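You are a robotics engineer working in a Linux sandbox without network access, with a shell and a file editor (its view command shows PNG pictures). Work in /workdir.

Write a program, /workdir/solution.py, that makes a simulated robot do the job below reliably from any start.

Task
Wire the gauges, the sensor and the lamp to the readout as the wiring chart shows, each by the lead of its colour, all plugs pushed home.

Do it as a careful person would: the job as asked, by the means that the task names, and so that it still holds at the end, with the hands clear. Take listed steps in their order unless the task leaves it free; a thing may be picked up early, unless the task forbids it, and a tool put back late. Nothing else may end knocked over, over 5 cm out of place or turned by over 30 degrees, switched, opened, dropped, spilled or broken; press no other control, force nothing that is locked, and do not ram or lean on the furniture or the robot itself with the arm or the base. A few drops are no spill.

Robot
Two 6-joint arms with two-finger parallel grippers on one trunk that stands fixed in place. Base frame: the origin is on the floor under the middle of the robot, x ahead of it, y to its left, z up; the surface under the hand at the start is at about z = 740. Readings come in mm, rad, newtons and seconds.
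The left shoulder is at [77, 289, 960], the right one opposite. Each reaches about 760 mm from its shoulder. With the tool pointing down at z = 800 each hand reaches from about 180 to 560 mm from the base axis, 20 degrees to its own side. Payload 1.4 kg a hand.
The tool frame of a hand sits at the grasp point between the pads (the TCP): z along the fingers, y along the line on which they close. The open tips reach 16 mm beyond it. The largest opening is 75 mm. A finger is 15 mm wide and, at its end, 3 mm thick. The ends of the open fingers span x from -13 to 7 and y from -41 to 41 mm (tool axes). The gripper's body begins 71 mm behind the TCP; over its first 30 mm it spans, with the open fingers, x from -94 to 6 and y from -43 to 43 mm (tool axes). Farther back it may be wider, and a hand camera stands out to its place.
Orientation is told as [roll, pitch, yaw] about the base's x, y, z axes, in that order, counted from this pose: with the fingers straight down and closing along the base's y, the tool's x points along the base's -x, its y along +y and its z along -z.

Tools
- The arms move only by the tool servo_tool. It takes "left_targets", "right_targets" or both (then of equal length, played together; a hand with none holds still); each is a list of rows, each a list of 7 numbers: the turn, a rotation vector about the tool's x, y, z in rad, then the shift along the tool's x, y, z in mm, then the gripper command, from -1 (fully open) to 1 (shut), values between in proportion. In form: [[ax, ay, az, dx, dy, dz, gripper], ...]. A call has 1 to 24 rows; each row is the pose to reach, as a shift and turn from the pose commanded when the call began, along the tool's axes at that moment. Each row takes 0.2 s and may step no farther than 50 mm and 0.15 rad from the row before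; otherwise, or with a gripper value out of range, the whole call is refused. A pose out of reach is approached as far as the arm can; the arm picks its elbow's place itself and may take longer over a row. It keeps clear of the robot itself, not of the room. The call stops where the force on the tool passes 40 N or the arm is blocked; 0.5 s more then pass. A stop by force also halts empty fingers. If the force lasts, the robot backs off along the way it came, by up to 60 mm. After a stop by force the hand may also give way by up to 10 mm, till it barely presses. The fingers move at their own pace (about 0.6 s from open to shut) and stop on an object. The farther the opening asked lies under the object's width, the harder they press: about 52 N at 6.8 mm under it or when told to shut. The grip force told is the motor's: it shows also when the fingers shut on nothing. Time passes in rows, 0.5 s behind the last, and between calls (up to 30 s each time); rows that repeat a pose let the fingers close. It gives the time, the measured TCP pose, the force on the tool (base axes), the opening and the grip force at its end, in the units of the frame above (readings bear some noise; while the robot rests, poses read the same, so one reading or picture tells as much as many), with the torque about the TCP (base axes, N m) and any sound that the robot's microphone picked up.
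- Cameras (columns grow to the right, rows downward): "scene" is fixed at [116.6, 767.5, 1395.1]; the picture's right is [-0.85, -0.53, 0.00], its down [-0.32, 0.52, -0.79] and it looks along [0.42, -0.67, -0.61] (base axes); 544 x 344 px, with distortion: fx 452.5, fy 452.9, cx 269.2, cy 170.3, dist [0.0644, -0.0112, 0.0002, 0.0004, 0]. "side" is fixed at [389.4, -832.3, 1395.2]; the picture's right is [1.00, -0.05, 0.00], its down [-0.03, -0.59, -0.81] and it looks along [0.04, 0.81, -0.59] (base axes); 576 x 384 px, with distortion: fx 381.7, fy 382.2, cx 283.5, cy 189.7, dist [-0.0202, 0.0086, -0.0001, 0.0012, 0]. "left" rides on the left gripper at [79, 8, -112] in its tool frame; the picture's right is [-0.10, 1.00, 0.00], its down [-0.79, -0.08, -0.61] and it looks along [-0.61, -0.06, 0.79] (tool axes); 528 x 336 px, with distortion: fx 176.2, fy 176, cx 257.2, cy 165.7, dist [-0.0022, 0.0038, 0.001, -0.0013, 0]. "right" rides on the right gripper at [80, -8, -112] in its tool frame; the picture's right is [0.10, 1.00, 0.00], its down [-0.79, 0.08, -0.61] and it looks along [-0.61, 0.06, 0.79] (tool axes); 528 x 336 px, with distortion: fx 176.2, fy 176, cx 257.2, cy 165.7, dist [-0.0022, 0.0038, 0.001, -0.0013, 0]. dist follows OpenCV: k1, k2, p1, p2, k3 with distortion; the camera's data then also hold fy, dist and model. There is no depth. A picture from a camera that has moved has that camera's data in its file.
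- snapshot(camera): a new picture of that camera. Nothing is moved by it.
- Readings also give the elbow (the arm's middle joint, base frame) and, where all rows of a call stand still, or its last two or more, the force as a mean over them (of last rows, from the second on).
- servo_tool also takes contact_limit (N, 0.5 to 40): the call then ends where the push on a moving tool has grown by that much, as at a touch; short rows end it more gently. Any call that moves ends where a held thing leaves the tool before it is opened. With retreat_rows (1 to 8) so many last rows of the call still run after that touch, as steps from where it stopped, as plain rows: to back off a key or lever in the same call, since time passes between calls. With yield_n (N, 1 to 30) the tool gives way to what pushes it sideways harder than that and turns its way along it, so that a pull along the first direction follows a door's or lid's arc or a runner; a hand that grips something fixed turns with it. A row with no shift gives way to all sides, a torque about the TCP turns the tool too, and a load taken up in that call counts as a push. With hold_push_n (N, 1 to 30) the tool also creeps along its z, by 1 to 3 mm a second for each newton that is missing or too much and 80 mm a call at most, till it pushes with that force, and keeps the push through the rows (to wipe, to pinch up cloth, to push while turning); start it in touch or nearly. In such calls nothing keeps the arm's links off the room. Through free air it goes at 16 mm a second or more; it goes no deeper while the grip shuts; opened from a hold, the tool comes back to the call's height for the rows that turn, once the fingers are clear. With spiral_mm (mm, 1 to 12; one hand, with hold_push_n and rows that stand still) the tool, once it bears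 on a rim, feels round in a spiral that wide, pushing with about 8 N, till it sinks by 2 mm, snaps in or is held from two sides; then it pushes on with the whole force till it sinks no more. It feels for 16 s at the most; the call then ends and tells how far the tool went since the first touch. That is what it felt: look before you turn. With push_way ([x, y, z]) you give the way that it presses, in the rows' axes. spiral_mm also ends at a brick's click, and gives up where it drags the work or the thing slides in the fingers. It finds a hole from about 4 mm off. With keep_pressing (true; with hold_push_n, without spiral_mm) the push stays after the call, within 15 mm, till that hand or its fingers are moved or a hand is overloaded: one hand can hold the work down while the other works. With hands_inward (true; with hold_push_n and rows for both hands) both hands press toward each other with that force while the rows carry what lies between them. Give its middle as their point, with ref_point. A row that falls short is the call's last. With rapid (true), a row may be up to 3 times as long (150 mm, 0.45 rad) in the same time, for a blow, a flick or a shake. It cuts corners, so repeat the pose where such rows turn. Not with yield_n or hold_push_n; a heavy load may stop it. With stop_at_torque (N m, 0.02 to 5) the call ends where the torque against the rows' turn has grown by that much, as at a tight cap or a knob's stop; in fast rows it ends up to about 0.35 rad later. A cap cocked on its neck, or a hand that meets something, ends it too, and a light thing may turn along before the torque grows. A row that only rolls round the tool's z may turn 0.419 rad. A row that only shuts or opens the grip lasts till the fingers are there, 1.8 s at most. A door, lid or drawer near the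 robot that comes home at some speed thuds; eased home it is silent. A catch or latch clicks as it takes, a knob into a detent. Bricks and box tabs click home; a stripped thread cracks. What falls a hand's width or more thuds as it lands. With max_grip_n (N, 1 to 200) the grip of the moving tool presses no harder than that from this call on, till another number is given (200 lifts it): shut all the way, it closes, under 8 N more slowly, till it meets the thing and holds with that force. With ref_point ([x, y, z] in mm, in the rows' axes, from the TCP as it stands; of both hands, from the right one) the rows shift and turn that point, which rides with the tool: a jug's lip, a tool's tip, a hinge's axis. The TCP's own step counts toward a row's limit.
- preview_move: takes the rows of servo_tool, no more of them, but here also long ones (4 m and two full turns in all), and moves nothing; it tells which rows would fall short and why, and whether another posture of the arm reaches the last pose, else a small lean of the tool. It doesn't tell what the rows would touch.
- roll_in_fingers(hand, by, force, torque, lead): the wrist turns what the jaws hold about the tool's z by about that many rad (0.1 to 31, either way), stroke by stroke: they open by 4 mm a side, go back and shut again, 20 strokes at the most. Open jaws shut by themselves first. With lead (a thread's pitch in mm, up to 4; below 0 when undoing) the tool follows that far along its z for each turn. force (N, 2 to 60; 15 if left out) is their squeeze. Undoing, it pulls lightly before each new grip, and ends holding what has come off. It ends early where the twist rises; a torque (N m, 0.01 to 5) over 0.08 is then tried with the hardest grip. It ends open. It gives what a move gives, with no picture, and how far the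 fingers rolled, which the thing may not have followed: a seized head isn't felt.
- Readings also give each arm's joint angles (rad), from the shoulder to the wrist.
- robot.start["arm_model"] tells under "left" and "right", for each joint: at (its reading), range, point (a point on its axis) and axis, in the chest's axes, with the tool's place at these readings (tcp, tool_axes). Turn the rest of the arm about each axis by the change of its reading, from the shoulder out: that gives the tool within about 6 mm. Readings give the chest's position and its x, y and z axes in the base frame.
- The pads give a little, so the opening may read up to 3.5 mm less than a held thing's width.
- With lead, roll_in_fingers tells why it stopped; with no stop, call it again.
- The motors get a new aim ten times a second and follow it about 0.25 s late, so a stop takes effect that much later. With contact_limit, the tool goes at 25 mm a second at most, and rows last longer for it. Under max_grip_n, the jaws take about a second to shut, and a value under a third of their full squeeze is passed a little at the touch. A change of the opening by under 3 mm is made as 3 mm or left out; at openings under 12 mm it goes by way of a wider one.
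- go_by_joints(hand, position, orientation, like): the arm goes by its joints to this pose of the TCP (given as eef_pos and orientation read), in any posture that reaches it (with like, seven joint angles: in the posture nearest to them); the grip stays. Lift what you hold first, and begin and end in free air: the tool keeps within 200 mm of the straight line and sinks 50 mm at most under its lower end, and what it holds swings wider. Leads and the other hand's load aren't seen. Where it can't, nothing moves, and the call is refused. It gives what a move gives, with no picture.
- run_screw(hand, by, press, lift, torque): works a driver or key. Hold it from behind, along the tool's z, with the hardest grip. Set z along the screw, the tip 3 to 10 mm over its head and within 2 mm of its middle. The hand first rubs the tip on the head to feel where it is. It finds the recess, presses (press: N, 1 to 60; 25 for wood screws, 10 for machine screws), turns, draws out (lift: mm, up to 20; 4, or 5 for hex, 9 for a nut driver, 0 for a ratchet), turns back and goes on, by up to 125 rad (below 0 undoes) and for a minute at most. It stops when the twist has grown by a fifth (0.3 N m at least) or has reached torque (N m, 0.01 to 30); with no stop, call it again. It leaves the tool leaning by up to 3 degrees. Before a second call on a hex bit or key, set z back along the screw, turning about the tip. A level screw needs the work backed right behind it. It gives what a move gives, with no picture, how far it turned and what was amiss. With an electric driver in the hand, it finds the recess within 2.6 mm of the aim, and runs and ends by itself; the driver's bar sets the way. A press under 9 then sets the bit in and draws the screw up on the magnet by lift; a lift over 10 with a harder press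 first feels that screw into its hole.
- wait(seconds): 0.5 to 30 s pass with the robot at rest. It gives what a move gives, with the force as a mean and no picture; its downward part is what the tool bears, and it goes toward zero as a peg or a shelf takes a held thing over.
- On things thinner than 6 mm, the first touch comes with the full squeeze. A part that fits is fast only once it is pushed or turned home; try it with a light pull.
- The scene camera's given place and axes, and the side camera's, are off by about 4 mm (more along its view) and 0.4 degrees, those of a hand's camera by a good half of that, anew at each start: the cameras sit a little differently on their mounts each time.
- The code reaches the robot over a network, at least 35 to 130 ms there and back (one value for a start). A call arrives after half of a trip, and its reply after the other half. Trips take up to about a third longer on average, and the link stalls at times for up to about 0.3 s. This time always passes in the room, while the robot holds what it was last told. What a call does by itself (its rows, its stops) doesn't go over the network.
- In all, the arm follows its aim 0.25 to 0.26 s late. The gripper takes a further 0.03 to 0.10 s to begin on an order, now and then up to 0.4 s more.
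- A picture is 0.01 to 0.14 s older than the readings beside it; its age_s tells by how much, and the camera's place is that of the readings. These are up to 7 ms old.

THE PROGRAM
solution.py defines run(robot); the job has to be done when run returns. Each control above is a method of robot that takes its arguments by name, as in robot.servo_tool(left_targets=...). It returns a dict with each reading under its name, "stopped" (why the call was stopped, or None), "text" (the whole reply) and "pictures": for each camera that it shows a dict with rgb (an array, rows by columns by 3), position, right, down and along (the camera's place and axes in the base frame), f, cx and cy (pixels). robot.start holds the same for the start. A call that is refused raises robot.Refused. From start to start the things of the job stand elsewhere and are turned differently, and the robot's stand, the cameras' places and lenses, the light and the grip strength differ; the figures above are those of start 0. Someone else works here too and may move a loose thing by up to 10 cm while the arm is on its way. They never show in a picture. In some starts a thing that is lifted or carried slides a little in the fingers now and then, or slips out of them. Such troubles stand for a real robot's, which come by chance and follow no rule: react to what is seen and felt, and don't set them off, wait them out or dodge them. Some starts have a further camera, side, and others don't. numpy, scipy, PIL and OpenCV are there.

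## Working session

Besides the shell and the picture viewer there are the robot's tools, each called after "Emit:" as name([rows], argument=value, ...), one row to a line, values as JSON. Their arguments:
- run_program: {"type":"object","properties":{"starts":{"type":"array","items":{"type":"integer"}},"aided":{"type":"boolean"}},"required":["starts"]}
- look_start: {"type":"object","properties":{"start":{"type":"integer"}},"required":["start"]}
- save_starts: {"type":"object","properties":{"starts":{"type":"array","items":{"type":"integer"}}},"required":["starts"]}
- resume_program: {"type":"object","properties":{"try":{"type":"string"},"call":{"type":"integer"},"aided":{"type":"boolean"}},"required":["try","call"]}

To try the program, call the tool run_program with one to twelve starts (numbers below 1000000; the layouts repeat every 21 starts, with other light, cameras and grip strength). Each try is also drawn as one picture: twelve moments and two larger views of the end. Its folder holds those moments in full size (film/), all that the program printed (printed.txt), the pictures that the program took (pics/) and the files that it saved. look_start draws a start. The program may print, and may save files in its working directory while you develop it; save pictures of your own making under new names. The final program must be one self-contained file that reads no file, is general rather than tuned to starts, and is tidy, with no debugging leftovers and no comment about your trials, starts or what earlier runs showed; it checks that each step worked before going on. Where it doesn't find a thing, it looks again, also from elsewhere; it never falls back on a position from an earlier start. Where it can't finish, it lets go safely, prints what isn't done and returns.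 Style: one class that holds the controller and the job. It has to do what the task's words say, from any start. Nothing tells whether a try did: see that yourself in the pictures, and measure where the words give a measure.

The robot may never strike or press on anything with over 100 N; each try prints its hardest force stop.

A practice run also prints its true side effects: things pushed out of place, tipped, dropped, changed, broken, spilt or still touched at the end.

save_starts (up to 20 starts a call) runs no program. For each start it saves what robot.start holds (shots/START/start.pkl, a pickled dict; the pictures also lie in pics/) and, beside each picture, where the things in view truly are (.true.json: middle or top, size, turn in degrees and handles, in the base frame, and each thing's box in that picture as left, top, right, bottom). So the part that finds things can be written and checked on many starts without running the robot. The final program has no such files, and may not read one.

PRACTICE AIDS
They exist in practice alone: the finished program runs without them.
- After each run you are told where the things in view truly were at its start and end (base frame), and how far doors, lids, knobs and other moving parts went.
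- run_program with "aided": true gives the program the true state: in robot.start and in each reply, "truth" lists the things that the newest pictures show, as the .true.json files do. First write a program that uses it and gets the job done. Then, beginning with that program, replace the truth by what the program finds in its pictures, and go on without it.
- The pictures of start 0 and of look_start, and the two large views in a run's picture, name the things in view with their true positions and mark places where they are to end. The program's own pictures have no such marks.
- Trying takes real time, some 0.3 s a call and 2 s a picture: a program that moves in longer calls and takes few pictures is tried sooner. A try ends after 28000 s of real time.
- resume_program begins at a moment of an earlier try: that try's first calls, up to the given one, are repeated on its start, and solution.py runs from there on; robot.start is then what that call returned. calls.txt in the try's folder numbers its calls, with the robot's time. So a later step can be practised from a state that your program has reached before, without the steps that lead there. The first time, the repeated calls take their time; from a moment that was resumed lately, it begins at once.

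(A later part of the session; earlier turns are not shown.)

```bash
cd /workdir; cat src/10_vision.py src/20_plugs.py
```

```text
# ---------------------------------------------------------------- vision

@dataclass
class View:
    """A picture with its camera."""

    rgb: np.ndarray
    frame: np.ndarray
    focal: np.ndarray
    centre: np.ndarray
    lens: np.ndarray
    blocked: np.ndarray                         # where the robot hides the scene
    backing: float = 0.0                        # the weight of the bench's edges that bear out its frame

    @classmethod
    def of(cls, picture):
        rotation = nearest_rotation(np.array([picture[k] for k in ("right", "down", "along")]).T)
        return cls(picture["rgb"].astype(np.float32), pose(rotation, picture["position"]),
                   np.array([picture["f"], picture.get("fy", picture["f"])]),
                   np.array([picture["cx"], picture["cy"]]),
                   np.array(picture.get("dist", np.zeros(5)), float),
                   np.zeros(picture["rgb"].shape[:2], np.float32))

    @property
    def eye(self):
        return self.frame[:3, 3]

    def moved(self, correction):
        return replace(self, frame=correction @ self.frame)

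    def project(self, points):
        local = (np.asarray(points, float) - self.eye) @ self.frame[:3, :3]
        depth = np.maximum(local[..., 2], 1.0)
        x, y = local[..., 0] / depth, local[..., 1] / depth
        k1, k2, p1, p2, k3 = self.lens
        r = np.minimum(x * x + y * y, 3.5)
        gain = 1 + r * (k1 + r * (k2 + r * k3))
        return self.centre + self.focal * np.stack(
            [x * gain + 2 * p1 * x * y + p2 * (r + 2 * x * x),
             y * gain + 2 * p2 * x * y + p1 * (r + 2 * y * y)], -1)

    def rays(self, pixels):
        normal = (np.asarray(pixels, float).reshape(-1, 1, 2) - self.centre) / self.focal
        normal = cv2.undistortPoints(normal, np.eye(3), self.lens).reshape(-1, 2)
        return unit(np.c_[normal, np.ones(len(normal))] @ self.frame[:3, :3].T)

    def sees(self, pixels):
        return sample(self.blocked, pixels, outside=1.0) < 0.01

    def cover(self, points):
        """Mark the picture where the hull of these points is."""
        pixels = np.clip(self.project(points), -9999, 9999).round().astype(np.int32)
        cv2.fillConvexPoly(self.blocked, cv2.convexHull(pixels), 1)

    def block(self, spheres):
        """Mark the picture where these spheres are."""
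        around = np.linspace(0, 2 * np.pi, 12, endpoint=False)[:, None]
        for *middle, radius in spheres:
            way = middle - self.eye
            distance = np.linalg.norm(way)
            if way @ self.frame[:3, 2] >= 1.2 * radius:
                a = unit(np.cross(way, self.frame[:3, 1]))
                rim = np.cos(around) * a + np.sin(around) * np.cross(way / distance, a)
                self.cover(middle + rim * radius / np.sqrt(1 - (radius / distance) ** 2))


def sample(image, pixels, outside=None, method=cv2.INTER_LINEAR):
    """The image's values at pixels of any shape; beyond its border `outside`, or the border's."""
    shape = pixels.shape[:-1]
    flat = np.clip(pixels, -9999, 9999).reshape(-1, 2).astype(np.float32)
    count = len(flat)
    flat = np.vstack([flat, np.zeros((1024 - count % 1024, 2), np.float32)]).reshape(-1, 1024, 2)
    border = cv2.BORDER_REPLICATE if outside is None else cv2.BORDER_CONSTANT
    values = cv2.remap(image, flat, None, method, borderMode=border, borderValue=outside or 0)
    return values.reshape((-1,) + image.shape[2:])[:count].reshape(shape + image.shape[2:])


def ramp(values, low, high):
    return np.clip((values - low) / (high - low), 0, 1)


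def likeness(rgb, colour):
    """For each pixel, from 0 to 1, how much it has this colour."""
    hue, saturation, value = np.moveaxis(cv2.cvtColor(rgb / 255, cv2.COLOR_RGB2HSV), -1, 0)
    if colour == "black":
        around = cv2.morphologyEx(cv2.blur(value, (3, 3)), cv2.MORPH_CLOSE, np.ones((41, 41)))
        value = value / (around + 0.02)
        return ramp(value, 0.7, 0.3) * ramp(saturation * value, 0.2, 0.1)
    off = np.abs((hue - HUES[colour] + 180) % 360 - 180)
    width = 25 if colour in ("blue", "green") else 12
    return ramp(off, width + 2, width - 4) * ramp(saturation, 0.22, 0.52) * ramp(value, 0.08, 0.16)


def image_normals(view, points, ways):
    pixels = view.project(points)
    along = unit(view.project(points + 0.5 * ways) - pixels)
    return pixels, along, np.stack([-along[..., 1], along[..., 0]], -1)


def find_edges(view, points, ways, reach):
    """Search across each projected edge for the picture's; gives pixels, normals, strength."""
    pixels, along, normal = image_normals(view, points, ways)
    steps = np.arange(-reach - 1, reach + 1.01, 0.25)
    grid = (pixels[:, None, None] + normal[:, None, None] * steps[:, None, None]
            + along[:, None, None] * np.array([-1.0, 0, 1])[:, None])
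    profile = sample(view.rgb, grid, method=cv2.INTER_CUBIC).mean(2)
    change = np.linalg.norm(profile[:, 6:] - profile[:, :-6], axis=2)
    peak = change.argmax(1)
    inner = np.clip(peak, 1, change.shape[1] - 2)
    a, b, c = (change[np.arange(len(peak)), inner + k] for k in (-1, 0, 1))
    offset = steps[inner + 3] + 0.125 * (a - c) / np.minimum(a - 2 * b + c, -1e-6)
    found = pixels + normal * offset[:, None]
    clear = view.sees(found + 2 * normal) & view.sees(found - 2 * normal)
    return found, normal, np.where((peak == inner) & clear, b, 0)


def edge_evidence(view, points, ways, weights, frames, blur):
    """For each of the frames, how well the picture's edges back the edges carried by it."""
    image = cv2.GaussianBlur(view.rgb, (0, 0), blur)
    across = blur * image_normals(view, points, ways)[2]
    pixels = view.project(points @ frames[:, :3, :3].swapaxes(1, 2) + frames[:, None, :3, 3])
    change = np.linalg.norm(sample(image, pixels + across) - sample(image, pixels - across), axis=2)
    return ((np.minimum(change, 35) - 12) * view.sees(pixels)) @ weights


def fit_step(view, frame, points, found, normals, weights, scale, prior):
    """One robust step that moves `frame` (in its own axes) so that its points meet the picture's.

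    The prior is the frame that was expected and the inverse of its covariance.
    """
    pixels = view.project(carry(frame, points))
    error = ((found - pixels) * normals).sum(1)
    slope = np.stack([((view.project(carry(frame, points + step)) - pixels) * normals).sum(1) * 10
                      for step in 0.1 * np.eye(3)], 1)
    jacobian = np.c_[slope, np.cross(points, slope)]
    weights = weights / (1 + (error / scale) ** 2) ** 2
    expected, information = prior
    total = jacobian.T @ (jacobian * weights[:, None]) + information
    pull = jacobian.T @ (weights * error) + information @ twist_of(inverse(frame) @ expected)
    return frame @ screw(np.linalg.solve(total, pull)), error, total


def spread(millimetres, degrees):
    """The covariance of a pose with these standard deviations."""
    return np.diag(sizes(millimetres, degrees) ** 2)


def bench_edges(view):
    """The edges of the housings and of the display that this view can see, and their weights.

    Edges that crowd together in the picture are easily mistaken and count for little.
    """
    low, high = box_limits(HOUSINGS.values())
    parts = [box_outline((a + b) / 2, (b - a) / 2, HOUSING_ROUNDING, view.eye, 4)
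             for a, b in zip(low, high)]
    x0, x1, y0, y1 = DISPLAY
    top = HOUSINGS["readout"][4]
    long = [(x, y, top) for x in (x0, x1) for y in np.linspace(y0 + 3, y1 - 3, 28)]
    short = [(x, y, top) for y in (y0, y1) for x in np.linspace(x0 + 3, x1 - 3, 7)]
    parts.append((np.array(long + short), np.repeat(np.eye(3)[[1, 0]], [56, 14], 0), np.ones(70)))
    points, ways, outer = (np.concatenate(part) for part in zip(*parts))
    keep = ~hidden(points, view.eye, low + 1.5, high - 1.5) & view.sees(view.project(points))
    keep &= ((points - view.eye) @ view.frame[:3, 2] > 25)
    keep &= ~hidden(points, view.eye, *box_limits(FITTINGS, HOUSINGS["lamp"][4]))
    points, ways, outer = points[keep], ways[keep], outer[keep]
    pixels, along, normal = image_normals(view, points, ways)
    offsets = pixels - pixels[:, None]
    along, across = (np.abs(np.einsum("ijk,ik->ij", offsets, way)) for way in (along, normal))
    in_line = ((along < 4) & (across < 0.7)).sum(1)
    beside = ((along < 4) & (across < 4)).sum(1) > in_line
    weights = np.where(outer, 1.0, 0.3) * np.where(points[:, 2] < 3, 0.7, 1)
    weights *= np.where(beside, 0.2, 1)
    keep = np.arange(len(points)) % np.maximum(in_line // 2, 1) == 0
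    return points[keep], ways[keep], weights[keep]


def socket_frame(name):
    """At the socket's mouth, with z the way in."""
    return tool_pose(SOCKETS[name], 0, 90 if name in DEVICE_SOCKETS else 0)


def find_socket(view, name, reach):
    """The pixel of a socket's dark hole in its light ring, within `reach` pixels, or None."""
    frame = socket_frame(name)
    radius = 3.0 if name in WIDE_SOCKETS else 2.0
    around = np.linspace(0, 2 * np.pi, 12, endpoint=False)
    circle = np.c_[np.cos(around), np.sin(around), np.zeros(12)]
    hole, ring = (view.project(carry(frame, circle * r)) for r in (0.45 * radius, radius + 0.8))
    if (unit(frame[:3, 3] - view.eye) @ frame[:3, 2] < 0.3 or np.ptp(ring, axis=0).min() < 3.5
            or not view.sees(ring).all()):
        return None
    steps = np.linspace(-reach, reach, 41)
    moves = np.stack(np.meshgrid(steps, steps), -1).reshape(-1, 1, 2)
    grey = np.log(view.rgb.mean(2) + 10)
    inside, outside = (sample(grey, p + moves, method=cv2.INTER_CUBIC) for p in (hole, ring))
    score = outside.mean(1) - inside.mean(1)
    best = score.argmax()
    even = (outside[best] - inside[best].mean()).min() > 0.3 * score[best]
    if score[best] < 0.12 or not even or np.abs(moves[best]).max() > 0.93 * reach:
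        return None
    return view.project(frame[:3, 3]) + moves[best, 0]


def fit_bench(view, pivot, doubt, frame):
    """Fit the bench, first taken to have its pivot at `frame`, to the picture.

    Gives that frame, its covariance and the weight of the edges that back it.
    """
    prior = (shift(pivot), np.linalg.inv(doubt))
    points, ways, weights = bench_edges(view.moved(shift(pivot) @ inverse(frame)))
    if len(points) < 10:
        return frame, doubt, 0
    for reach in (4, 3, 3, 2.5, 2, 1.5, 1.5, 1.5):
        now = view.moved(shift(pivot) @ inverse(frame))
        found, normals, strength = find_edges(now, points, ways, reach)
        if reach in (4, 2):
            zoom = {name: max(1, 0.8 * view.focal[0] / np.linalg.norm(spot - now.eye))
                    for name, spot in SOCKETS.items()}
            holes = {name: find_socket(now, name, reach * zoom[name]) for name in SOCKETS}
            holes = {name: pixel for name, pixel in holes.items() if pixel is not None}
        spots = np.reshape([SOCKETS[name] for name in holes], (-1, 3)).repeat(2, 0)
        pixels = np.reshape(list(holes.values()), (-1, 2)).repeat(2, 0)
        across = np.reshape([np.eye(2) / zoom[name] for name in holes], (-1, 2))
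        trust = np.r_[weights * ramp(strength, 8, 30), np.full(len(spots), 6.0)]
        frame, error, total = fit_step(
            view, frame, np.vstack([points, spots]) - pivot, np.vstack([found, pixels]),
            np.vstack([normals, across]), 2 * trust, reach / 2, prior)
    return frame, np.linalg.inv(total), trust @ np.exp(-(error / 0.7) ** 2)


def register(view, pivot, doubt):
    """Correct a view's pose by the bench that it shows.

    The view may be off by a shift and a turn about the pivot, of the covariance `doubt`.
    Gives the correction, its covariance and the weight of the edges that back it.
    """
    points, ways, weights = bench_edges(view)
    if len(points) < 10:
        return np.eye(4), doubt, 0
    root, dice = np.linalg.cholesky(doubt), np.random.default_rng(0)
    best, start = (-np.inf, None), np.zeros(6)
    for _ in range(REGISTER_TRIES):
        frame, covariance, backing = fit_bench(view, pivot, doubt, shift(pivot) @ screw(root @ start))
        strain = np.linalg.solve(root, twist_of(shift(-pivot) @ frame))
        if backing - 0.5 * strain @ strain > best[0]:
            best = (backing - 0.5 * strain @ strain, (shift(pivot) @ inverse(frame), covariance, backing))
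        start = np.zeros(6)
        for width, blur in ((1.3, 3.0), (0.5, 2.0), (0.2, 1.2)):
            draws = start + width * dice.standard_normal((500, 6))
            twists = draws @ root.T
            frames = np.tile(shift(pivot), (len(draws), 1, 1))
            frames[:, :3, :3] = Rotation.from_rotvec(twists[:, 3:]).as_matrix()
            frames[:, :3, 3] += twists[:, :3]
            score = edge_evidence(view, points[::2], ways[::2], 2 * weights[::2],
                                  frames @ shift(-pivot), blur)
            start = draws[np.argmax(score - 4 * (draws ** 2).sum(1))]
    return best[1]


def locate_bench(views):
    """The bench frame in the base frame, from views given in the base frame."""
    marks = {"blue": "micrometer", "green": "ring gauge", "yellow": "sensor"}
    grid = np.stack(np.meshgrid(np.arange(200, 520, 5.0), np.arange(-260, 260, 5.0),
                                [TABLE_HEIGHT], indexing="ij"), -1).reshape(-1, 3)
    score = np.zeros(len(grid))
    for view in views:
        for colour, name in marks.items():
            x0, x1, y0, y1, top = HOUSINGS[name]
            spots = [(x, y, z) for y in np.linspace(y0 + 6, y1 - 6, 4)
                     for x, z in ((x0, 8), (x0, 30), (x0 + 6, top), (x0 + 25, top), (x1 - 5, top))]
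            image = cv2.GaussianBlur(likeness(view.rgb, colour), (0, 0), 1.5)
            score += sample(image, view.project(grid[:, None] + spots), outside=0.0).mean(1)
    rough = shift(grid[score.argmax()])
    steps = np.arange(-36, 37, 3.0)
    frames = np.array([shift(x, y, 0) @ turn([0, 0, np.radians(angle)])
                       for x in steps for y in steps for angle in range(-6, 7, 2)])
    score = np.zeros(len(frames))
    for view in views:
        view = view.moved(inverse(rough))
        points, ways, weights = bench_edges(view)
        if len(points):
            score += edge_evidence(view, points[::2], ways[::2], weights[::2], frames, 1.5)
    return rough @ frames[score.argmax()]


def on_table(points, margin):
    x0, x1, y0, y1 = TABLE
    x, y = points[..., 0], points[..., 1]
    return (x > x0 + margin) & (x < x1 - margin) & (y > y0 + margin) & (y < y1 - margin)


def off_housings(points):
    return box_distance(points, *box_limits(HOUSINGS.values()))


def on_plane(view, pixels, height):
    rays = view.rays(pixels)
    return view.eye + rays * (height - view.eye[2]) / np.minimum(rays[:, 2:], -1e-3)


def table_map(view, height, step, middle=None, size=None):
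    """Points of a level plane over the table, their pixels, and which of them the view sees."""
    if middle is None:
        bounds = np.reshape(TABLE, (2, 2))
        middle, size = bounds.mean(1), np.ptp(bounds, axis=1) / 2
    xs, ys = (np.arange(-s, s + 0.01, step) + m for s, m in zip(size * np.ones(2), middle))
    grid = np.stack(np.meshgrid(xs, ys, [height]), -1)[:, :, 0]
    pixels = view.project(grid)
    seen = view.sees(pixels) & on_table(grid, 2) & ((grid - view.eye) @ view.frame[:3, 2] > 20)
    low, high = box_limits([*HOUSINGS.values(), *FITTINGS, CHART_ROOM])
    seen[seen] = ~hidden(grid[seen], view.eye, low - 1, high + 1)
    return grid, pixels, seen


def map_places(points):
    """Where these points are in a map of the whole table."""
    return (points[..., :2] - (TABLE[0], TABLE[2])) / MAP_STEP


def at_places(chart, points):
    return sample(chart, map_places(points), outside=0.0)


def long_marks(marks, length):
    """Where the marks join up to at least this length, as a cable does and a plug's sleeve does not."""
    _, labels, boxes, _ = cv2.connectedComponentsWithStats(cv2.dilate(np.uint8(marks), np.ones((3, 3))))
    return (np.hypot(boxes[:, 2], boxes[:, 3]) > length)[labels] & (labels > 0)


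def plug_outline(view, plug):
    """The silhouette of a plug's body: points and ways in its frame, pixels, outward normals."""
    points, ways, outer = box_outline(np.zeros(3), PLUG_HALF, PLUG_ROUNDING,
                                      carry(inverse(plug), view.eye), 3)
    points, ways = points[outer], ways[outer]
    pixels, _, normals = image_normals(view, carry(plug, points), ways @ plug[:3, :3].T)
    normals *= np.sign(((pixels - view.project(plug[:3, 3])) * normals).sum(1))[:, None]
    return points, ways, pixels, normals


def match_plug(view, tint, plugs, reach, step):
    """Which of these plug poses, shifted in the picture, fits best: score, pose and pixel."""
    steps = np.arange(-reach, reach + 0.01, step)
    moves = np.stack(np.meshgrid(steps, steps), -1).reshape(-1, 1, 2)
    best = (-1, None, None)
    for plug in plugs:
        _, _, rim, normals = plug_outline(view, plug)
        middle = view.project(plug[:3, 3])
        inside, outside = (sample(tint, rim + k * normals + moves) for k in (-1.5, 1.5))
        shape = (np.clip(1.6 * (inside - outside), -0.5, 1) * view.sees(rim + moves)).mean(1)
        score = shape * sample(tint, (rim + middle) / 2 + moves).mean(1)
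        if score.max() > best[0]:
            best = (score.max(), plug, middle + moves[score.argmax(), 0])
    return best


def tail_evidence(view, tint, dark, plug):
    """How plainly a dark sleeve and a cable leave the rear of this plug, from 0 to 1."""
    _, _, rim, normals = plug_outline(view, plug)
    hull = cv2.convexHull((rim + 1.5 * normals).astype(np.float32))

    def shown(image, points):
        pixels = view.project(carry(plug, points))
        free = view.sees(pixels) & [cv2.pointPolygonTest(hull, tuple(map(float, p)), False) < 0
                                    for p in pixels]
        return (sample(image, pixels) @ free + 0.3) / (free.sum() + 1)

    sleeve = shown(dark, [(0, y, z) for y in (-2, 0, 2) for z in (-19, -21.5, -24)])
    steps = np.arange(3, 34, 3.0)
    cable = max(shown(tint, np.c_[droop * steps, (slant + bend * steps) * steps, -28 - steps])
                for droop, slant, bend in product((0, 0.15), np.linspace(-0.4, 0.4, 9), (-0.012, 0, 0.012)))
    return 0.4 * sleeve + 0.6 * cable


def find_plugs(view, colour, middle=None, size=None):
    """The plugs of a colour that lie on the table, as (score, pose), the surest first."""
    tint, dark = (likeness(view.rgb, c).astype(np.float32) for c in (colour, "black"))
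    grid, pixels, seen = table_map(view, PLUG_HALF[0], 2.0, middle, size)
    bulk = cv2.blur(sample(tint, pixels) * seen, (7, 7))
    peaks = np.argwhere((bulk > 0.55) & (bulk == cv2.dilate(bulk, np.ones((9, 9)))))
    plugs, tried = [], []
    for row, column in sorted(peaks, key=lambda peak: -bulk[tuple(peak)]):
        place = grid[row, column]
        if len(tried) > 40 or any(np.linalg.norm(place - other) < 12 for other in tried):
            continue
        tried.append(place)
        scale = view.focal[0] / ((place - view.eye) @ view.frame[:3, 2])
        heading = 0
        for turns, reach, step in ((range(0, 180, 15), 14, 2), (range(-9, 10, 3), 3, 0.75)):
            guesses = [lying_plug(*place[:2], heading + angle) for angle in turns]
            score, plug, pixel = match_plug(view, tint, guesses, reach * scale, step * scale)
            place, heading = on_plane(view, pixel, PLUG_HALF[0])[0], heading_of(plug)
            if score < 0.3:
                break
        if score > 0.4 and off_housings(place) > 5 and on_table(place, 4):
            ends = [lying_plug(*place[:2], heading + angle) for angle in (0, 180)]
            tails = [tail_evidence(view, tint, dark, plug) for plug in ends]
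            plugs.append((0.6 * score + 0.4 * max(tails), ends[np.argmax(tails)]))
    plugs.sort(key=lambda found: -found[0])
    return [(score, plug) for k, (score, plug) in enumerate(plugs) if score > 0.5
            and all(apart(plug, other) > 17 for _, other in plugs[:k])]


def find_propped(view, colour, plug):
    """A plug near this one that its cable holds up on its nose, as a list of one or none.

    It is given like a plug that lies on the table behind it.
    """
    guesses = [lying_plug(*plug[:2, 3], heading_of(plug) + angle) @ turn([0, np.radians(pitch), 0])
               @ turn([0, 0, np.radians(roll)])
               for angle, pitch, roll in product(range(-30, 31, 10), (15, 28), (-30, 0, 30))]
    scale = view.focal[0] / ((plug[:3, 3] - view.eye) @ view.frame[:3, 2])
    tint = likeness(view.rgb, colour).astype(np.float32)
    score, plug, pixel = match_plug(view, tint, guesses, 18 * scale, 1.2 * scale)
    return [lying_plug(*on_plane(view, pixel, PLUG_HALF[0])[0, :2], bearing(plug[:2, 2]))] * int(score > 0.5)


def fit_plug(view, colour, plug, doubt, reach=3):
    """Refine a plug's pose, of covariance `doubt`, on the edges of its body.

    Gives the pose, its covariance and the share of its outline that the picture backs.
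    """
    prior = (plug, np.linalg.inv(doubt))
    tint = likeness(view.rgb, colour).astype(np.float32)
    for reach in (reach, reach, 2, 2, 1.5, 1.5):
        points, ways, pixels, outward = plug_outline(view, plug)
        found, normals, strength = find_edges(view, carry(plug, points), ways @ plug[:3, :3].T,
                                              reach)
        drop = sample(tint, found - 2 * outward) - sample(tint, found + 2.5 * outward)
        weights = 3 * ramp(strength, 8, 30) * ramp(drop, 0.1, 0.5)
        plug, error, total = fit_step(view, plug, points, found + 0.2 * outward, normals,
                                      weights, reach / 2, prior)
    return plug, np.linalg.inv(total), np.mean((np.abs(error) < 0.7) & (weights > 0.5))


def plug_guesses(view, plug, unsure):
    """How a plug that was found on the table may lie, as (pose, covariance, score).

    It lies flat, or its stiff cable holds it up, on its nose or rolled to any angle.  The table's
    height is known with the variance `unsure`.
    """
    guesses = [(plug, spread((np.sqrt(0.5 + unsure), 3, 3), (5, 2, 2)), 0.25)]
    for pitch, roll in ((0, -22), (0, 0), (0, 22), (0, 45), (22, 0)):
        turned = plug @ turn([0, np.radians(pitch), 0]) @ turn([0, 0, np.radians(roll)])
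        sight = np.r_[unit(carry(inverse(turned), view.eye)), 0, 0, 0]
        guesses.append((turned @ shift((3 + pitch / 6) * sight[:3]),
                        spread(2.5, (8, 8, 12)) + 36 * np.outer(sight, sight), 0))
    return guesses


def richness(rgb, colour):
    """How much of this colour each pixel holds; a white gloss does not change it."""
    if colour == "black":
        return -rgb.mean(-1) / 2
    pure = cv2.cvtColor(np.float32([[[HUES[colour], 1, 1]]]), cv2.COLOR_HSV2RGB).ravel()
    return rgb @ unit(pure - pure.mean())


def seated_share(view, name, colour):
    """How much of a plug the view shows in a socket, from 0 to 1, or None if that place is hidden."""
    points = carry(socket_frame(name), list(product((-4, 0, 4), (-4, 0, 4), (-8, -14, -20))))
    pixels = view.project(points)
    neighbours = [(x - 12, x + 12, y - 12, y + 12, z + 90)
                  for other, (x, y, z) in READOUT_SOCKETS.items() if other != name]
    boxes = box_limits([*HOUSINGS.values(), *neighbours])
    if not view.sees(pixels).all() or hidden(points, view.eye, *boxes).any():
        return None
    return sample(likeness(view.rgb, colour).astype(np.float32), pixels).mean()


def held_edges(plug, up):
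    """The edges of a held plug that run from finger to finger, as its camera sees them from behind.

    Gives points, with the ways that lead off the rear face, for the front of the upper side, the
    rear face's upper edge, its lower edge beside the sleeve, and the sleeve's foot.
    """
    steps = np.linspace(-1, 1, 21)
    square = np.array([(a, b, 0) for a in steps for b in steps if max(abs(a), abs(b)) == 1])
    core = square * (PLUG_HALF - PLUG_ROUNDING) @ plug[:3, :3].T
    middle, beside = np.linspace(-5, 5, 9), np.array([-6, -5.3, -4.6, 4.6, 5.3, 6])
    edges = []
    for end, out, columns in ((1, up, middle), (-1, up, middle), (-1, -up, beside)):
        aside = columns[:, None] - core[:, 1]
        bulge = np.sqrt(np.maximum(PLUG_ROUNDING ** 2 - aside ** 2, 0))
        last = np.argmax(core @ out + np.where(bulge > 0, bulge, -99), 1)
        points = core[last] + np.outer(bulge[np.arange(len(last)), last], out)
        points[:, 1] = columns
        edges.append((points + carry(plug, (0, 0, end * (PLUG_HALF[2] - PLUG_ROUNDING))), out))
    around = np.linspace(-1, 1, 7)[:, None]
    ring = np.cos(around) * unit(up - plug[:3, 2] * (plug[:3, 2] @ up)) + np.sin(around) * (0, 1, 0)
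    return edges + [(carry(plug, (0, 0, -PLUG_HALF[2])) + SLEEVE_RADIUS * ring, -ring)]


def find_held(view, colour, held):
    """A held plug's pose, from a view in the tool frame, and how clearly the plug shows.

    The view tells the plug's angle and its place across the line of sight; poses close to `held`
    are favoured.  The upper side, seen at a slant, is glossy and may have lost its colour.
    """
    up = np.cross(unit((held[:3, 3] - view.eye) * (1, 0, 1)), (0, 1, 0))
    steps = np.linspace(-2.5, 2.5, 61)
    moves = np.outer(2.5 * steps, up)[:, None]

    def contrast(points, ways, plain=0.0):
        inside, outside = (sample(view.rgb, view.project(points + k * ways + moves),
                                  method=cv2.INTER_CUBIC) for k in (-0.8, 0.8))
        return np.sqrt(np.maximum(richness(inside - outside, colour),
                                  plain * np.linalg.norm(inside - outside, axis=-1))).mean(1)

    best = (-np.inf, held, 0)
    for step in steps:
        plug = held @ turn([0, np.radians(8 * step), 0])
        if plug[:3, 2] @ up < 0:
            continue
        (front, _), (crease, _), rear, foot = held_edges(plug, up)
        clear = contrast(*rear) + (contrast(*foot) if colour != "black" else 0)
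        side_shows = ramp(view.project(front[4])[1] - view.project(crease[4])[1], 1, 2.5)
        runs_on = contrast(front[[2, 6]] + [(0, -8, 0), (0, 8, 0)], up, 0.6)      # as a cable would
        change = steps ** 2 + step ** 2
        scores = (clear + 0.7 * contrast(crease - 0.6 * up, up, 0.6)
                  + side_shows * (contrast(front, up, 0.6) - 0.3 * runs_on - 1.5)
                  - 0.15 * change + 1.2 * np.exp(-change / 0.4))
        k = scores.argmax()
        if scores[k] > best[0]:
            best = (scores[k], shift(moves[k, 0]) @ plug, clear[k])
    return best[1:]


def find_cable(view, colour, spot):
    """The stretch of cable nearest to a spot, and how well it shows; both given like lying plugs."""
    tint = likeness(view.rgb, colour).astype(np.float32)
    line = np.array([(PLUG_HALF[0] - LEAD_RADIUS, 0, z) for z in range(-10, 11, 2)])
    moves = list(product(range(-20, 21), range(-30, 31, 10)))
    spots = [lying_plug(*carry(spot, (0, y, 0))[:2], heading_of(spot) + angle) for y, angle in moves]
    scores = sample(tint, view.project([carry(other, line) for other in spots])).mean(1)
    best = np.argmax(scores - 0.1 * np.square(np.divide(moves, (20, 30))).sum(1))
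    return scores[best], spots[best]


def marked_places(marks):
    return np.argwhere(marks > 0.3)[:, ::-1] * MAP_STEP + (TABLE[0], TABLE[2])


def bend_of(plug, marks):
    """How far to a plug's left its lead lies on average, from a map of their colour."""
    offsets = marked_places(marks) - plug[:2, 3]
    offsets = offsets[np.linalg.norm(offsets, axis=1) < 0.8 * LEAD_SPAN]
    return (offsets @ plug[:2, 1]).sum() / max(len(offsets), 1)


def cable_spots(marks):
    """Spots along the cables in a map of one colour, given like lying plugs."""
    places, headings = marked_places(marks), np.arange(0, 180, 10)
    lines = np.array([carry(lying_plug(0, 0, heading), np.outer(range(-18, 19, 3), (0, 0, 1)))[:, :2]
                      for heading in headings])
    scores = np.minimum(at_places(marks, places[:, None, None] + lines), 0.7).mean(2)
    scores -= scores.min(1, keepdims=True)
    spots = []
    for k in np.argsort(-scores.max(1)):
        if scores[k].max() > 0.2 and all(np.linalg.norm(places[k] - spot[:2, 3]) > 15 for spot in spots):
            spots.append(lying_plug(*places[k], headings[scores[k].argmax()]))
    return spots


def find_mounting(view):
    """How far a hand's camera sits from where it is said to, from a view in the tool frame.

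    The open fingers are matched as dark wedges before a lighter ground.
    """
    edges = np.vstack([FINGER_EDGES, FINGER_EDGES * (1, -1, 1)])
    points = np.linspace(edges[:, 0], edges[:, 1], 9, axis=1)
    _, _, outward = image_normals(view, points, unit(edges[:, 1:] - edges[:, :1]))
    middles = view.project(np.repeat([(-2, 39, 5), (-2, -39, 5)], 3, 0))[:, None]
    outward *= np.sign(((view.project(points) - middles) * outward).sum(-1, keepdims=True))
    grey = np.log(view.rgb.mean(2) + 10)
    best = np.zeros(3)
    for reach, step in ((11, 1), (1.5, 0.2)):
        steps = np.arange(-reach, reach + 0.01, step)
        moves = best + np.stack(np.meshgrid(steps, steps, steps), -1).reshape(-1, 3)
        pixels = view.project(points.reshape(-1, 3) - moves[:, None])
        across = 0.8 * outward.reshape(-1, 2)
        rise = sample(grey, pixels + across) - sample(grey, pixels - across)
        best = moves[np.minimum(rise, 0.4 + 0.3 * rise).mean(1).argmax()]
    return best
```

```bash
cd /workdir; sed -n 1,450p src/30_job.py
```

```text
# ---------------------------------------------------------------- the controller and the job

class Wiring:
    """The controller and the job.

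    The arms' readings are some millimetres and degrees off.  Every picture of the bench from a
    hand's camera gives a fix on that error, and all goals are true poses in the bench frame.
    """

    def __init__(self, robot):
        self.robot, self.reading = robot, robot.start
        self.to_bench = np.eye(4)               # from the base frame
        self.chain = {}
        self.aim = {}                           # the pose last commanded, as it is to be read
        self.opening = dict.fromkeys(HANDS, FULL_OPENING)
        self.fixes = {}
        self.error_model = {}
        self.mounting = {hand: find_mounting(self.in_tool_frame(hand, robot.start["pictures"][hand]))
                         for hand in HANDS}
        self.held = dict.fromkeys(HANDS)        # the plug's pose in the tool frame
        self.seated = {}                        # socket: colour
        self.maps = {colour: np.zeros(MAP_SHAPE, np.float32) for colour in PIN_LENGTH}
        self.charted = np.zeros(MAP_SHAPE, bool)
        self.colour = None                      # of the lead in work
        self.target = None                      # the socket in work
        self.tether = None                      # where that lead leaves its seated plug
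        self.loose = []                         # its plugs that lie on the table
        self.rests = []                         # where they have been laid before
        self.fair_push = USUAL_PUSH             # the most that its plug should need
        self.heard = set()

    # ------------------------------------------------------------ where the hands are

    def set_bench(self, bench):
        start = self.robot.start
        self.to_bench = inverse(bench)
        chest = self.to_bench @ pose(np.transpose(start["chest axes"]), start["chest position"])
        for hand in HANDS:
            self.chain[hand] = Chain.of(start["arm_model"][hand], chest)
            self.aim[hand], self.fixes[hand] = self.read(hand), []

    def find_bench(self):
        """Locate the bench with the fixed cameras; tells whether a hand's camera bears that out.

        If not, the hands move out of the picture and it looks again.
        """
        pictures = [picture for name, picture in self.robot.start["pictures"].items() if name not in HANDS]
        for _ in range(3):
            self.set_bench(locate_bench([View.of(picture) for picture in pictures]))
            if max([self.look(hand).backing for hand in HANDS]) > 4 * LEAST_BACKING:
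                return True
            for hand in HANDS:
                with suppress(Trouble):
                    self.glide(hand, shift(-20, SIDE[hand] * 70, 0) @ self.where(hand))
            pictures = [self.robot.snapshot(camera=name)["pictures"][name]
                        for name in self.robot.start["pictures"] if name not in HANDS]
        return False

    def read(self, hand):
        rotation = Rotation.from_euler("xyz", self.reading[f"{hand}_orientation"]).as_matrix()
        return self.to_bench @ pose(rotation * (-1, 1, -1), self.reading[f"{hand}_eef_pos"])

    def note(self, reply):
        self.reading = reply
        self.heard.update(sound for sound in ("snap", "pop") if sound in reply["text"].partition("heard")[2])

    def angles(self, hand):
        return np.array(self.reading[f"{hand}_joint angles"])[JOINTS]

    def width(self, hand):
        return self.reading[f"{hand}_gripper_width"]

    def error_causes(self, hand, angles):
        """How offsets of the joints, the tool and the bench move the tool, each scaled to its size."""
        tool, jacobian = self.chain[hand].jacobian(angles)
        bench = np.eye(6)
        bench[:3, 3:] = np.cross(np.eye(3), tool[:3, 3]).T
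        return np.hstack([jacobian * np.radians([0.5, 0.5, 0.7, 2, 2, 2]),
                          np.kron(np.eye(2), tool[:3, :3]) * sizes(3, 1.5),
                          bench * sizes((10, 10, 2), (0.2, 0.2, 1.5))])

    @staticmethod
    def error_link(first, second):
        """The covariance between the errors in two postures, each given as (angles, causes)."""
        distance = np.sum((first[0] - second[0]) ** 2)
        local = np.exp(-distance / 0.8) + 0.2 * np.exp(-distance / 0.03)
        return first[1] @ second[1].T + local * spread(1.5, 0.5)

    def add_fix(self, hand, error, covariance):
        angles, fixes = self.angles(hand), self.fixes[hand]
        for fix in fixes:
            fix[2] += spread(0.4, 0.1) * np.exp(-np.sum((fix[0][0] - angles) ** 2))
        fixes.append([(angles, self.error_causes(hand, angles)), error, covariance])
        del fixes[:-50]
        links = np.block([[self.error_link(a[0], b[0]) + a[2] * (a is b) for b in fixes]
                          for a in fixes])
        self.error_model[hand] = np.linalg.inv(links)

    def error(self, hand, angles):
        """The nudge from the read pose to the true one in a posture, and its covariance."""
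        posture, fixes = (angles, self.error_causes(hand, angles)), self.fixes[hand]
        covariance = self.error_link(posture, posture)
        if not fixes:
            return np.zeros(6), covariance
        links = np.hstack([self.error_link(posture, fix[0]) for fix in fixes])
        gain = links @ self.error_model[hand]
        return gain @ np.concatenate([fix[1] for fix in fixes]), covariance - gain @ links.T

    def where(self, hand):
        return nudge(self.read(hand), self.error(hand, self.angles(hand))[0])

    def posture_for(self, hand, goal):
        """The pose to be read and the joint angles that truly put the tool at the goal, or None."""
        chain = self.chain[hand]
        angles = chain.solve(goal)
        for _ in range(2):
            if angles is None:
                return None
            read = nudge(goal, -self.error(hand, angles)[0])
            angles = chain.solve(read, angles)
        return None if angles is None else (read, angles)

    def reach(self, hand, goal):
        posture = self.posture_for(hand, goal)
        if posture is None:
            raise Trouble(f"the {hand} hand cannot reach its goal")
        return posture

    def spheres(self, hand):
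        spheres = self.chain[hand].spheres(self.angles(hand), self.width(hand))
        spheres[:, :3] = carry(self.where(hand) @ inverse(self.read(hand)), spheres[:, :3])
        return spheres

    # ------------------------------------------------------------ looking

    def in_tool_frame(self, hand, picture):
        return View.of(picture).moved(inverse(self.read(hand)) @ self.to_bench)

    def look(self, hand):
        """A view from the hand's camera at rest, set right by the bench wherever that shows."""
        for _ in range(5):
            before = self.read(hand)
            self.note(self.robot.wait(seconds=0.5))
            if np.linalg.norm(difference(self.read(hand), before)[:3]) < 2:
                break
        self.aim[hand] = self.read(hand)
        return self.place(hand, self.robot.snapshot(camera=hand)["pictures"][hand])

    def place(self, hand, picture):
        tool = self.where(hand)
        view = self.in_tool_frame(hand, picture).moved(tool @ shift(self.mounting[hand]))
        for other in HANDS:
            view.block(self.spheres(other))
        for corners in hand_hulls(self.width(hand)):
            view.cover(carry(tool, corners))
        if self.held[hand] is not None:
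            view.block([(*carry(tool @ self.held[hand], (0, 0, z)), 13) for z in (-30, -15, 0, 15)])
        doubt = self.error(hand, self.angles(hand))[1] + spread(1.5, 0.5)
        correction, covariance, backing = register(view, tool[:3, 3], doubt)
        if backing >= LEAST_BACKING:
            self.add_fix(hand, difference(correction @ tool, self.read(hand)), 2 * covariance)
        return replace(view.moved(self.where(hand) @ inverse(tool)), backing=backing)

    def look_at_table(self, hand):
        """A view that leaves out the plugs that are in."""
        view = self.look(hand)
        view.block([(*carry(socket_frame(name), (0, 0, z)), 11) for name in self.seated for z in (-9, -23)])
        return view

    def tour(self, hand, viewpoints):
        """Go to each of these viewpoints that has room, and pause there."""
        for x, y, z, heading, tilt in viewpoints:
            goal = tool_pose((x, SIDE[hand] * y, z), SIDE[hand] * heading, tilt)
            if self.room(hand, [goal], GRASP_OPENING) > 5:
                self.opening[hand] = GRASP_OPENING
                self.travel(hand, goal)
                yield

    # ------------------------------------------------------------ moving

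    def servo(self, hand, poses, pressing=False, **options):
        """Play poses, as they are to be read; tells whether all were played.

        In free air the poses count from where the tool is, so its lag does not add up.
        """
        for first in range(0, len(poses), 24):
            rows = [twist_of(inverse(self.aim[hand]) @ goal)[[3, 4, 5, 0, 1, 2]].tolist()
                    + [1 - 2 * self.opening[hand] / FULL_OPENING] for goal in poses[first:first + 24]]
            try:
                self.note(self.robot.servo_tool(**{f"{hand}_targets": rows}, **options))
            except self.robot.Refused as refusal:
                raise Trouble(f"a move was refused ({refusal})") from refusal
            short = self.reading["stopped"] or "out of reach" in self.reading["text"]
            self.aim[hand] = self.read(hand) if short else poses[first + len(rows) - 1]
            if self.held[hand] is not None and self.width(hand) < THINNEST:
                self.held[hand] = None
                raise Trouble(f"the {self.colour} lead has slipped out")
            if self.reading["stopped"]:
                return False
        if not pressing:
            self.aim[hand] = self.read(hand)
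        return True

    def glide(self, hand, *goals, step=20, **options):
        """Move straight through true poses."""
        poses = [self.aim[hand]]
        for goal in goals:
            poses += between(poses[-1], self.reach(hand, goal)[0], step, 0.1)
        return self.servo(hand, poses[1:], **options)

    def grip(self, hand, opening, force=200):
        self.opening[hand] = opening
        self.servo(hand, [self.aim[hand]] * 2, pressing=True, max_grip_n=force)

    def obstacles(self):
        boxes = [*HOUSINGS.values(), *FITTINGS, CHART_ROOM]
        for name, (length, half) in product(self.seated, ((32, 8), (46, 3))):
            x, y, z = SOCKETS[name]
            boxes.append((x - length, x, y - half, y + half, z + half) if name in DEVICE_SOCKETS
                         else (x - half, x + half, y - half, y + half, z + length))
        low, high = box_limits(boxes)
        shelf = carry(self.to_bench, np.reshape(SHELF, (3, 2)).T)
        return np.vstack([low, shelf[0]]), np.vstack([high, shelf[1]])

    def clearance(self, hand, angles, opening, held=None):
        """How far the arm in this posture, with what it holds, keeps off everything that stands."""
        chain = self.chain[hand]
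        read = chain.links(angles)[0]
        tool = nudge(read, self.error(hand, angles)[0])
        spheres = chain.spheres(angles, opening)
        spheres[:, :3] = carry(tool @ inverse(read), spheres[:, :3])
        over_table = (spheres[:, 2] - spheres[:, 3])[spheres[:, 3] > 7].min()
        if held is not None:
            plug = carry(tool @ held, [(0, 0, -9), (0, 0, 9), (0, 0, 26)])
            spheres = np.vstack([spheres, np.c_[plug, (9, 9, 3)]])
        return min(over_table, (box_distance(spheres[:, :3], *self.obstacles()) - spheres[:, 3]).min())

    def room(self, hand, goals, opening):
        """The least clearance (mm) or joint slack (degrees) at these poses; -1 if out of reach."""
        least = np.inf
        for goal in goals:
            posture = self.posture_for(hand, goal)
            if posture is None:
                return -1
            least = min(least, self.chain[hand].slack(posture[1]),
                        self.clearance(hand, posture[1], opening))
            if least < 0:
                break
        return least

    def spare_lead(self, tool, held):
        """How much farther the tool could take a held lead from its seated end."""
        if self.tether is None:
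            return np.inf
        tail = tool[:3, 3] - 40 * (tool @ held)[:3, 2]
        return LEAD_SPAN - np.linalg.norm(held[:3, 3]) - np.linalg.norm(tail - self.tether)

    def raised(self, hand, tool, height, back):
        """A pose lifted to this height and drawn back, within the span of a lead that is plugged in."""
        way = back * unit(self.chain[hand].points[0, :2] - tool[:2, 3])
        tool = shift(*way, max(0, height - tool[2, 3])) @ tool
        if self.held[hand] is None or self.tether is None:
            return tool
        lack = np.clip(15 - self.spare_lead(tool, self.held[hand]), 0, 50)
        return shift(*1.5 * lack * unit(self.tether[:2] - tool[:2, 3]), 0) @ tool

    def travel(self, hand, goal, via=()):
        """Rise, swing over by way of the poses `via`, and come down to the goal."""
        chain, here, held = self.chain[hand], self.where(hand), self.held[hand]
        opening = self.opening[hand] if held is None else 16
        plug = held if self.holds_plug(hand) else None
        y0, y1 = sorted((here[1, 3], goal[1, 3]))
        crossing = any(y0 - ARCHES[0] < SOCKETS[name][1] < y1 + ARCHES[0]
                       for name, colour in self.seated.items() if held is None or colour != self.colour)
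        low = ARCHES[1] if crossing and apart(here, goal) > 70 else 100
        best = (-np.inf, None, None)
        detour = [shift(0, SIDE[hand] * 110, 0) @ nudge(here, difference([*via, goal][0], here) / 2)]
        for height, back, first in ((low, 0, []), (low + 60, 0, []), (low, 40, []), (low + 60, 60, []),
                                    (low - 30, 0, []), (low, 0, detour), (low + 40, 0, detour),
                                    (70, 30, []), (240, 0, []), (250, 130, [])):
            raised = [self.raised(hand, p, height, back) for p in (here, *first, *via, goal)]
            stops = [self.posture_for(hand, p) for p in (*raised, goal)]
            if any(stops[k] is None for k in (0, -2, -1)):
                continue
            over = [stops[0][1]]
            for _, angles in filter(None, stops[1:-1]):
                over += list(np.linspace(over[-1], angles,
                                         2 + int(np.abs(angles - over[-1]).max() / 0.1)))[1:]
            ends = [chain.solve(p, stop[1])
                    for stop, end in ((stops[0], self.read(hand)), (stops[-2], stops[-1][0]))
                    for p in between(stop[0], end, 20, 1)[:-1]]
            if any(angles is None for angles in ends):
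                continue
            way = [chain.links(angles)[0] for angles in over]
            room = min([self.clearance(hand, angles, opening, plug) - 15 for angles in over]
                       + [chain.slack(angles) - 4 for angles in over[1:]]
                       + [4 * self.clearance(hand, angles, opening) for angles in ends])
            if held is not None and self.tether is not None:
                spare = [self.spare_lead(p, held) for p in (self.read(hand), stops[-1][0], *way)]
                room = min(room, min(spare) - min(0, min(spare[:2]) - 15))
            if room > best[0]:
                best = (room, way, stops)
            if room > 0:
                break
        room, way, stops = best
        if room < -12:
            raise Trouble(f"the {hand} hand finds no free way")
        poses = [self.aim[hand]]
        for waypoint in (stops[0][0], *way[1:-1], stops[-2][0], stops[-1][0]):
            poses += between(poses[-1], waypoint, 35, 0.14)
        if not self.servo(hand, poses[1:]) or apart(self.read(hand), poses[-1]) > 30:
            raise Trouble(f"the {hand} hand was stopped on its way")

    def crane_pose(self, hand, place):
        """A pose high over a place on the table, or as near to that as the arm has room."""
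        outward = unit(place - self.chain[hand].points[0, :2])
        for back, tilt in product(sorted(range(-90, 211, 30), key=abs), (50, 70, 30)):
            goal = tool_pose((*(place - back * outward), CRANE_HEIGHT), bearing(outward), tilt)
            if self.room(hand, [goal, shift(0, 0, -90) @ goal], 16) > 16:
                return goal
        raise Trouble(f"the {hand} hand has no room to lift the {self.colour} lead")

    def plan_landing(self, hand, place):
        """Where to set a lead's far end down, for it to lie free once the held end is at the place."""
        gaps, side, costs = self.gaps(1), SIDE[hand], {}
        for x, out in product(range(70, 151, 20), range(150, 331, 20)):
            y = side * min(side * place[1] + out, 500)
            trail = np.array([(x - 10, y - side * drag, 0) for drag in range(20, 111, 15)])
            costs[x, y] = (np.maximum(0, 35 - at_places(gaps, trail)).mean()
                           + np.maximum(0, 85 - off_housings(trail)).mean()
                           + 0.1 * abs(abs(y - place[1]) - 275) + 0.1 * abs(x - 90))
        return np.array(min(costs, key=costs.get))

    def hoist(self, hand, place):
        """Lift a loose lead clear of everything and let its far end down, on the way to the place."""
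        landing = self.plan_landing(hand, place)
        pin = (self.crane_pose(hand, landing) @ self.held[hand])[:2, 2]
        top = self.crane_pose(hand, landing + OVERHANG * pin)
        self.travel(hand, top, [self.crane_pose(hand, self.where(hand)[:2, 3])])
        self.note(self.robot.wait(seconds=0.5))
        self.glide(hand, shift(0, 0, -90) @ top, step=25)

    def bear(self, hand, goals, point, force):
        """Command true poses, and as much more as the soft arm gives to a push at the point.

        Poses on the way that are out of reach are left out.
        """
        chain, poses = self.chain[hand], [self.aim[hand]]
        for goal in [goal for goal in goals[:-1] if self.posture_for(hand, goal)] + goals[-1:]:
            angles = self.reach(hand, goal)[1]
            torques = chain.jacobian(angles)[1].T @ np.r_[force, np.cross(point - goal[:3, 3], force)]
            poses += between(poses[-1], chain.links(angles + (1 + FLEX) * torques / STIFFNESS)[0], 20, 0.1)
        return self.servo(hand, poses[1:], pressing=True)

    # ------------------------------------------------------------ finding the leads

    def chart_table(self, view):
        """Enter what the view shows of the table into the maps of the leads."""
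        grid, pixels, seen = table_map(view, LEAD_RADIUS, MAP_STEP)
        seen &= np.linalg.norm(grid - view.eye, axis=-1) < 3.2 * view.eye[2]
        self.charted |= seen
        for colour in PIN_LENGTH:
            marks = sample(likeness(view.rgb, colour).astype(np.float32), pixels) * seen
            if colour == "black":
                marks *= long_marks(marks > 0.3, 50 / MAP_STEP)
            self.maps[colour][seen] = marks[seen]

    def gaps(self, wary):
        """A map of the distance to the other leads and, if wary, to what has not been seen."""
        others = np.max([marks for colour, marks in self.maps.items() if colour != self.colour], 0)
        free = (others < 0.35) & (self.charted | (not wary))
        return MAP_STEP * np.minimum(cv2.distanceTransform(np.uint8(free), cv2.DIST_L2, 3), 99)

    def survey(self, hand, first):
        """Look over the hand's side of the table for loose plugs, pausing after each look.

        Of two sightings of one plug, the nearer counts.
        """
        sightings = [(0, plug) for plug in self.loose]
        for _ in self.tour(hand, np.roll(VIEWPOINTS, -first, 0)):
            view = self.look_at_table(hand)
            self.chart_table(view)
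            sightings += [(np.linalg.norm(plug[:3, 3] - view.eye), plug)
                          for _, plug in find_plugs(view, self.colour)]
            self.loose = [plug for distance, plug in sightings
                          if not any(d < distance and apart(plug, other) < 22 for d, other in sightings)]
            yield

    # ------------------------------------------------------------ taking a plug

    @staticmethod
    def grasp_pose(plug, tilt, yaw):
        """The tool's pose on a lying plug; with no yaw, the camera is on the side of the lead."""
        dip = max(0, -np.degrees(np.arcsin(plug[2, 2])) * np.cos(np.radians(yaw)))
        tool = tool_pose((0, 0, 0), heading_of(plug) + yaw, tilt - dip)
        x, y, z = carry(plug, (0, 0, -6))
        depth = np.interp(tilt, (25, 35), (4, 6)) + carry(tool, FINGERTIPS)[:, 2].min()
        return shift(*(x, y) - carry(tool, GRIP_POINT)[:2], z - depth) @ tool

    def plan_grasp(self, hand, plug, ways, margin=3):
        """The first of these ways that has room, or None."""
        for way in ways:
            tool = self.grasp_pose(plug, *way)
            outward = shift(*2 * margin * unit(tool[:2, 3] - self.chain[hand].points[0, :2]), 0)
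            if (self.room(hand, [shift(0, 0, z) @ tool for z in (0, 45, 90)], opening_for(way)) > margin
                    and self.posture_for(hand, outward @ tool)):
                return way
        return None

    def close_in(self, hand, plug, way):
        """Come down on a lying plug, looking again on the way; gives its pose and the tool's."""
        self.travel(hand, shift(0, 0, HOVER) @ self.grasp_pose(plug, *way))
        view = self.look_at_table(hand)
        found = [other for _, other in find_plugs(view, self.colour, plug[:2, 3], 30)
                 if other[:3, 2] @ plug[:3, 2] > 0.8]
        if not found:
            others = [other for score, other in find_plugs(view, self.colour, plug[:2, 3], 130)
                      if score > 0.75]
            if all(apart(plug, other) > 50 for other in others):
                found = find_propped(view, self.colour, plug)
            if not found:
                raise Trouble(f"the {self.colour} plug is not where it was", others)
        guesses = plug_guesses(view, min(found, key=lambda other: apart(plug, other)),
                               self.error(hand, self.angles(hand))[1][2, 2])
        for height in (30, 17, 0, None):
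            for k, (plug, doubt, score) in enumerate(guesses):
                plug, doubt, share = fit_plug(view, self.colour, plug, doubt + spread(0.6, 1))
                guesses[k] = (plug, doubt, score + share)
            plug = max(guesses, key=lambda guess: guess[2])[0]
            if height is None:
                return plug, tool
            tool = self.grasp_pose(unrolled(plug), *way)
            if self.room(hand, [tool], self.opening[hand]) < -0.9:
                raise Trouble(f"there is no room round the {self.colour} plug", [unrolled(plug)])
            self.glide(hand, shift(0, 0, height) @ tool, step=10 if height else 4)
            view = self.look(hand)

    def pick(self, hand, plug, way):
        """Lift a lying plug; tells whether it is held deep and flat.

        A plug that stands on edge is taken again with the hand rolled about it, and a cable that
        lies close by is let out by gripping higher.
        """
        self.opening[hand] = opening = opening_for(way)
        plug, tool = self.close_in(hand, plug, way)
        plug, roll = unrolled(plug), np.copysign(REGRIP_ROLL, roll_of(plug))
        rolled = [shift(0, 0, 1.5) @ plug @ turn([0, 0, angle]) @ inverse(plug) @ tool
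                  for angle in (roll, -roll)]
        regrips = [goal for goal in rolled if self.room(hand, [goal], opening) > 0]
        regrips.append(shift(0, 0, 4.5) @ tool)
```

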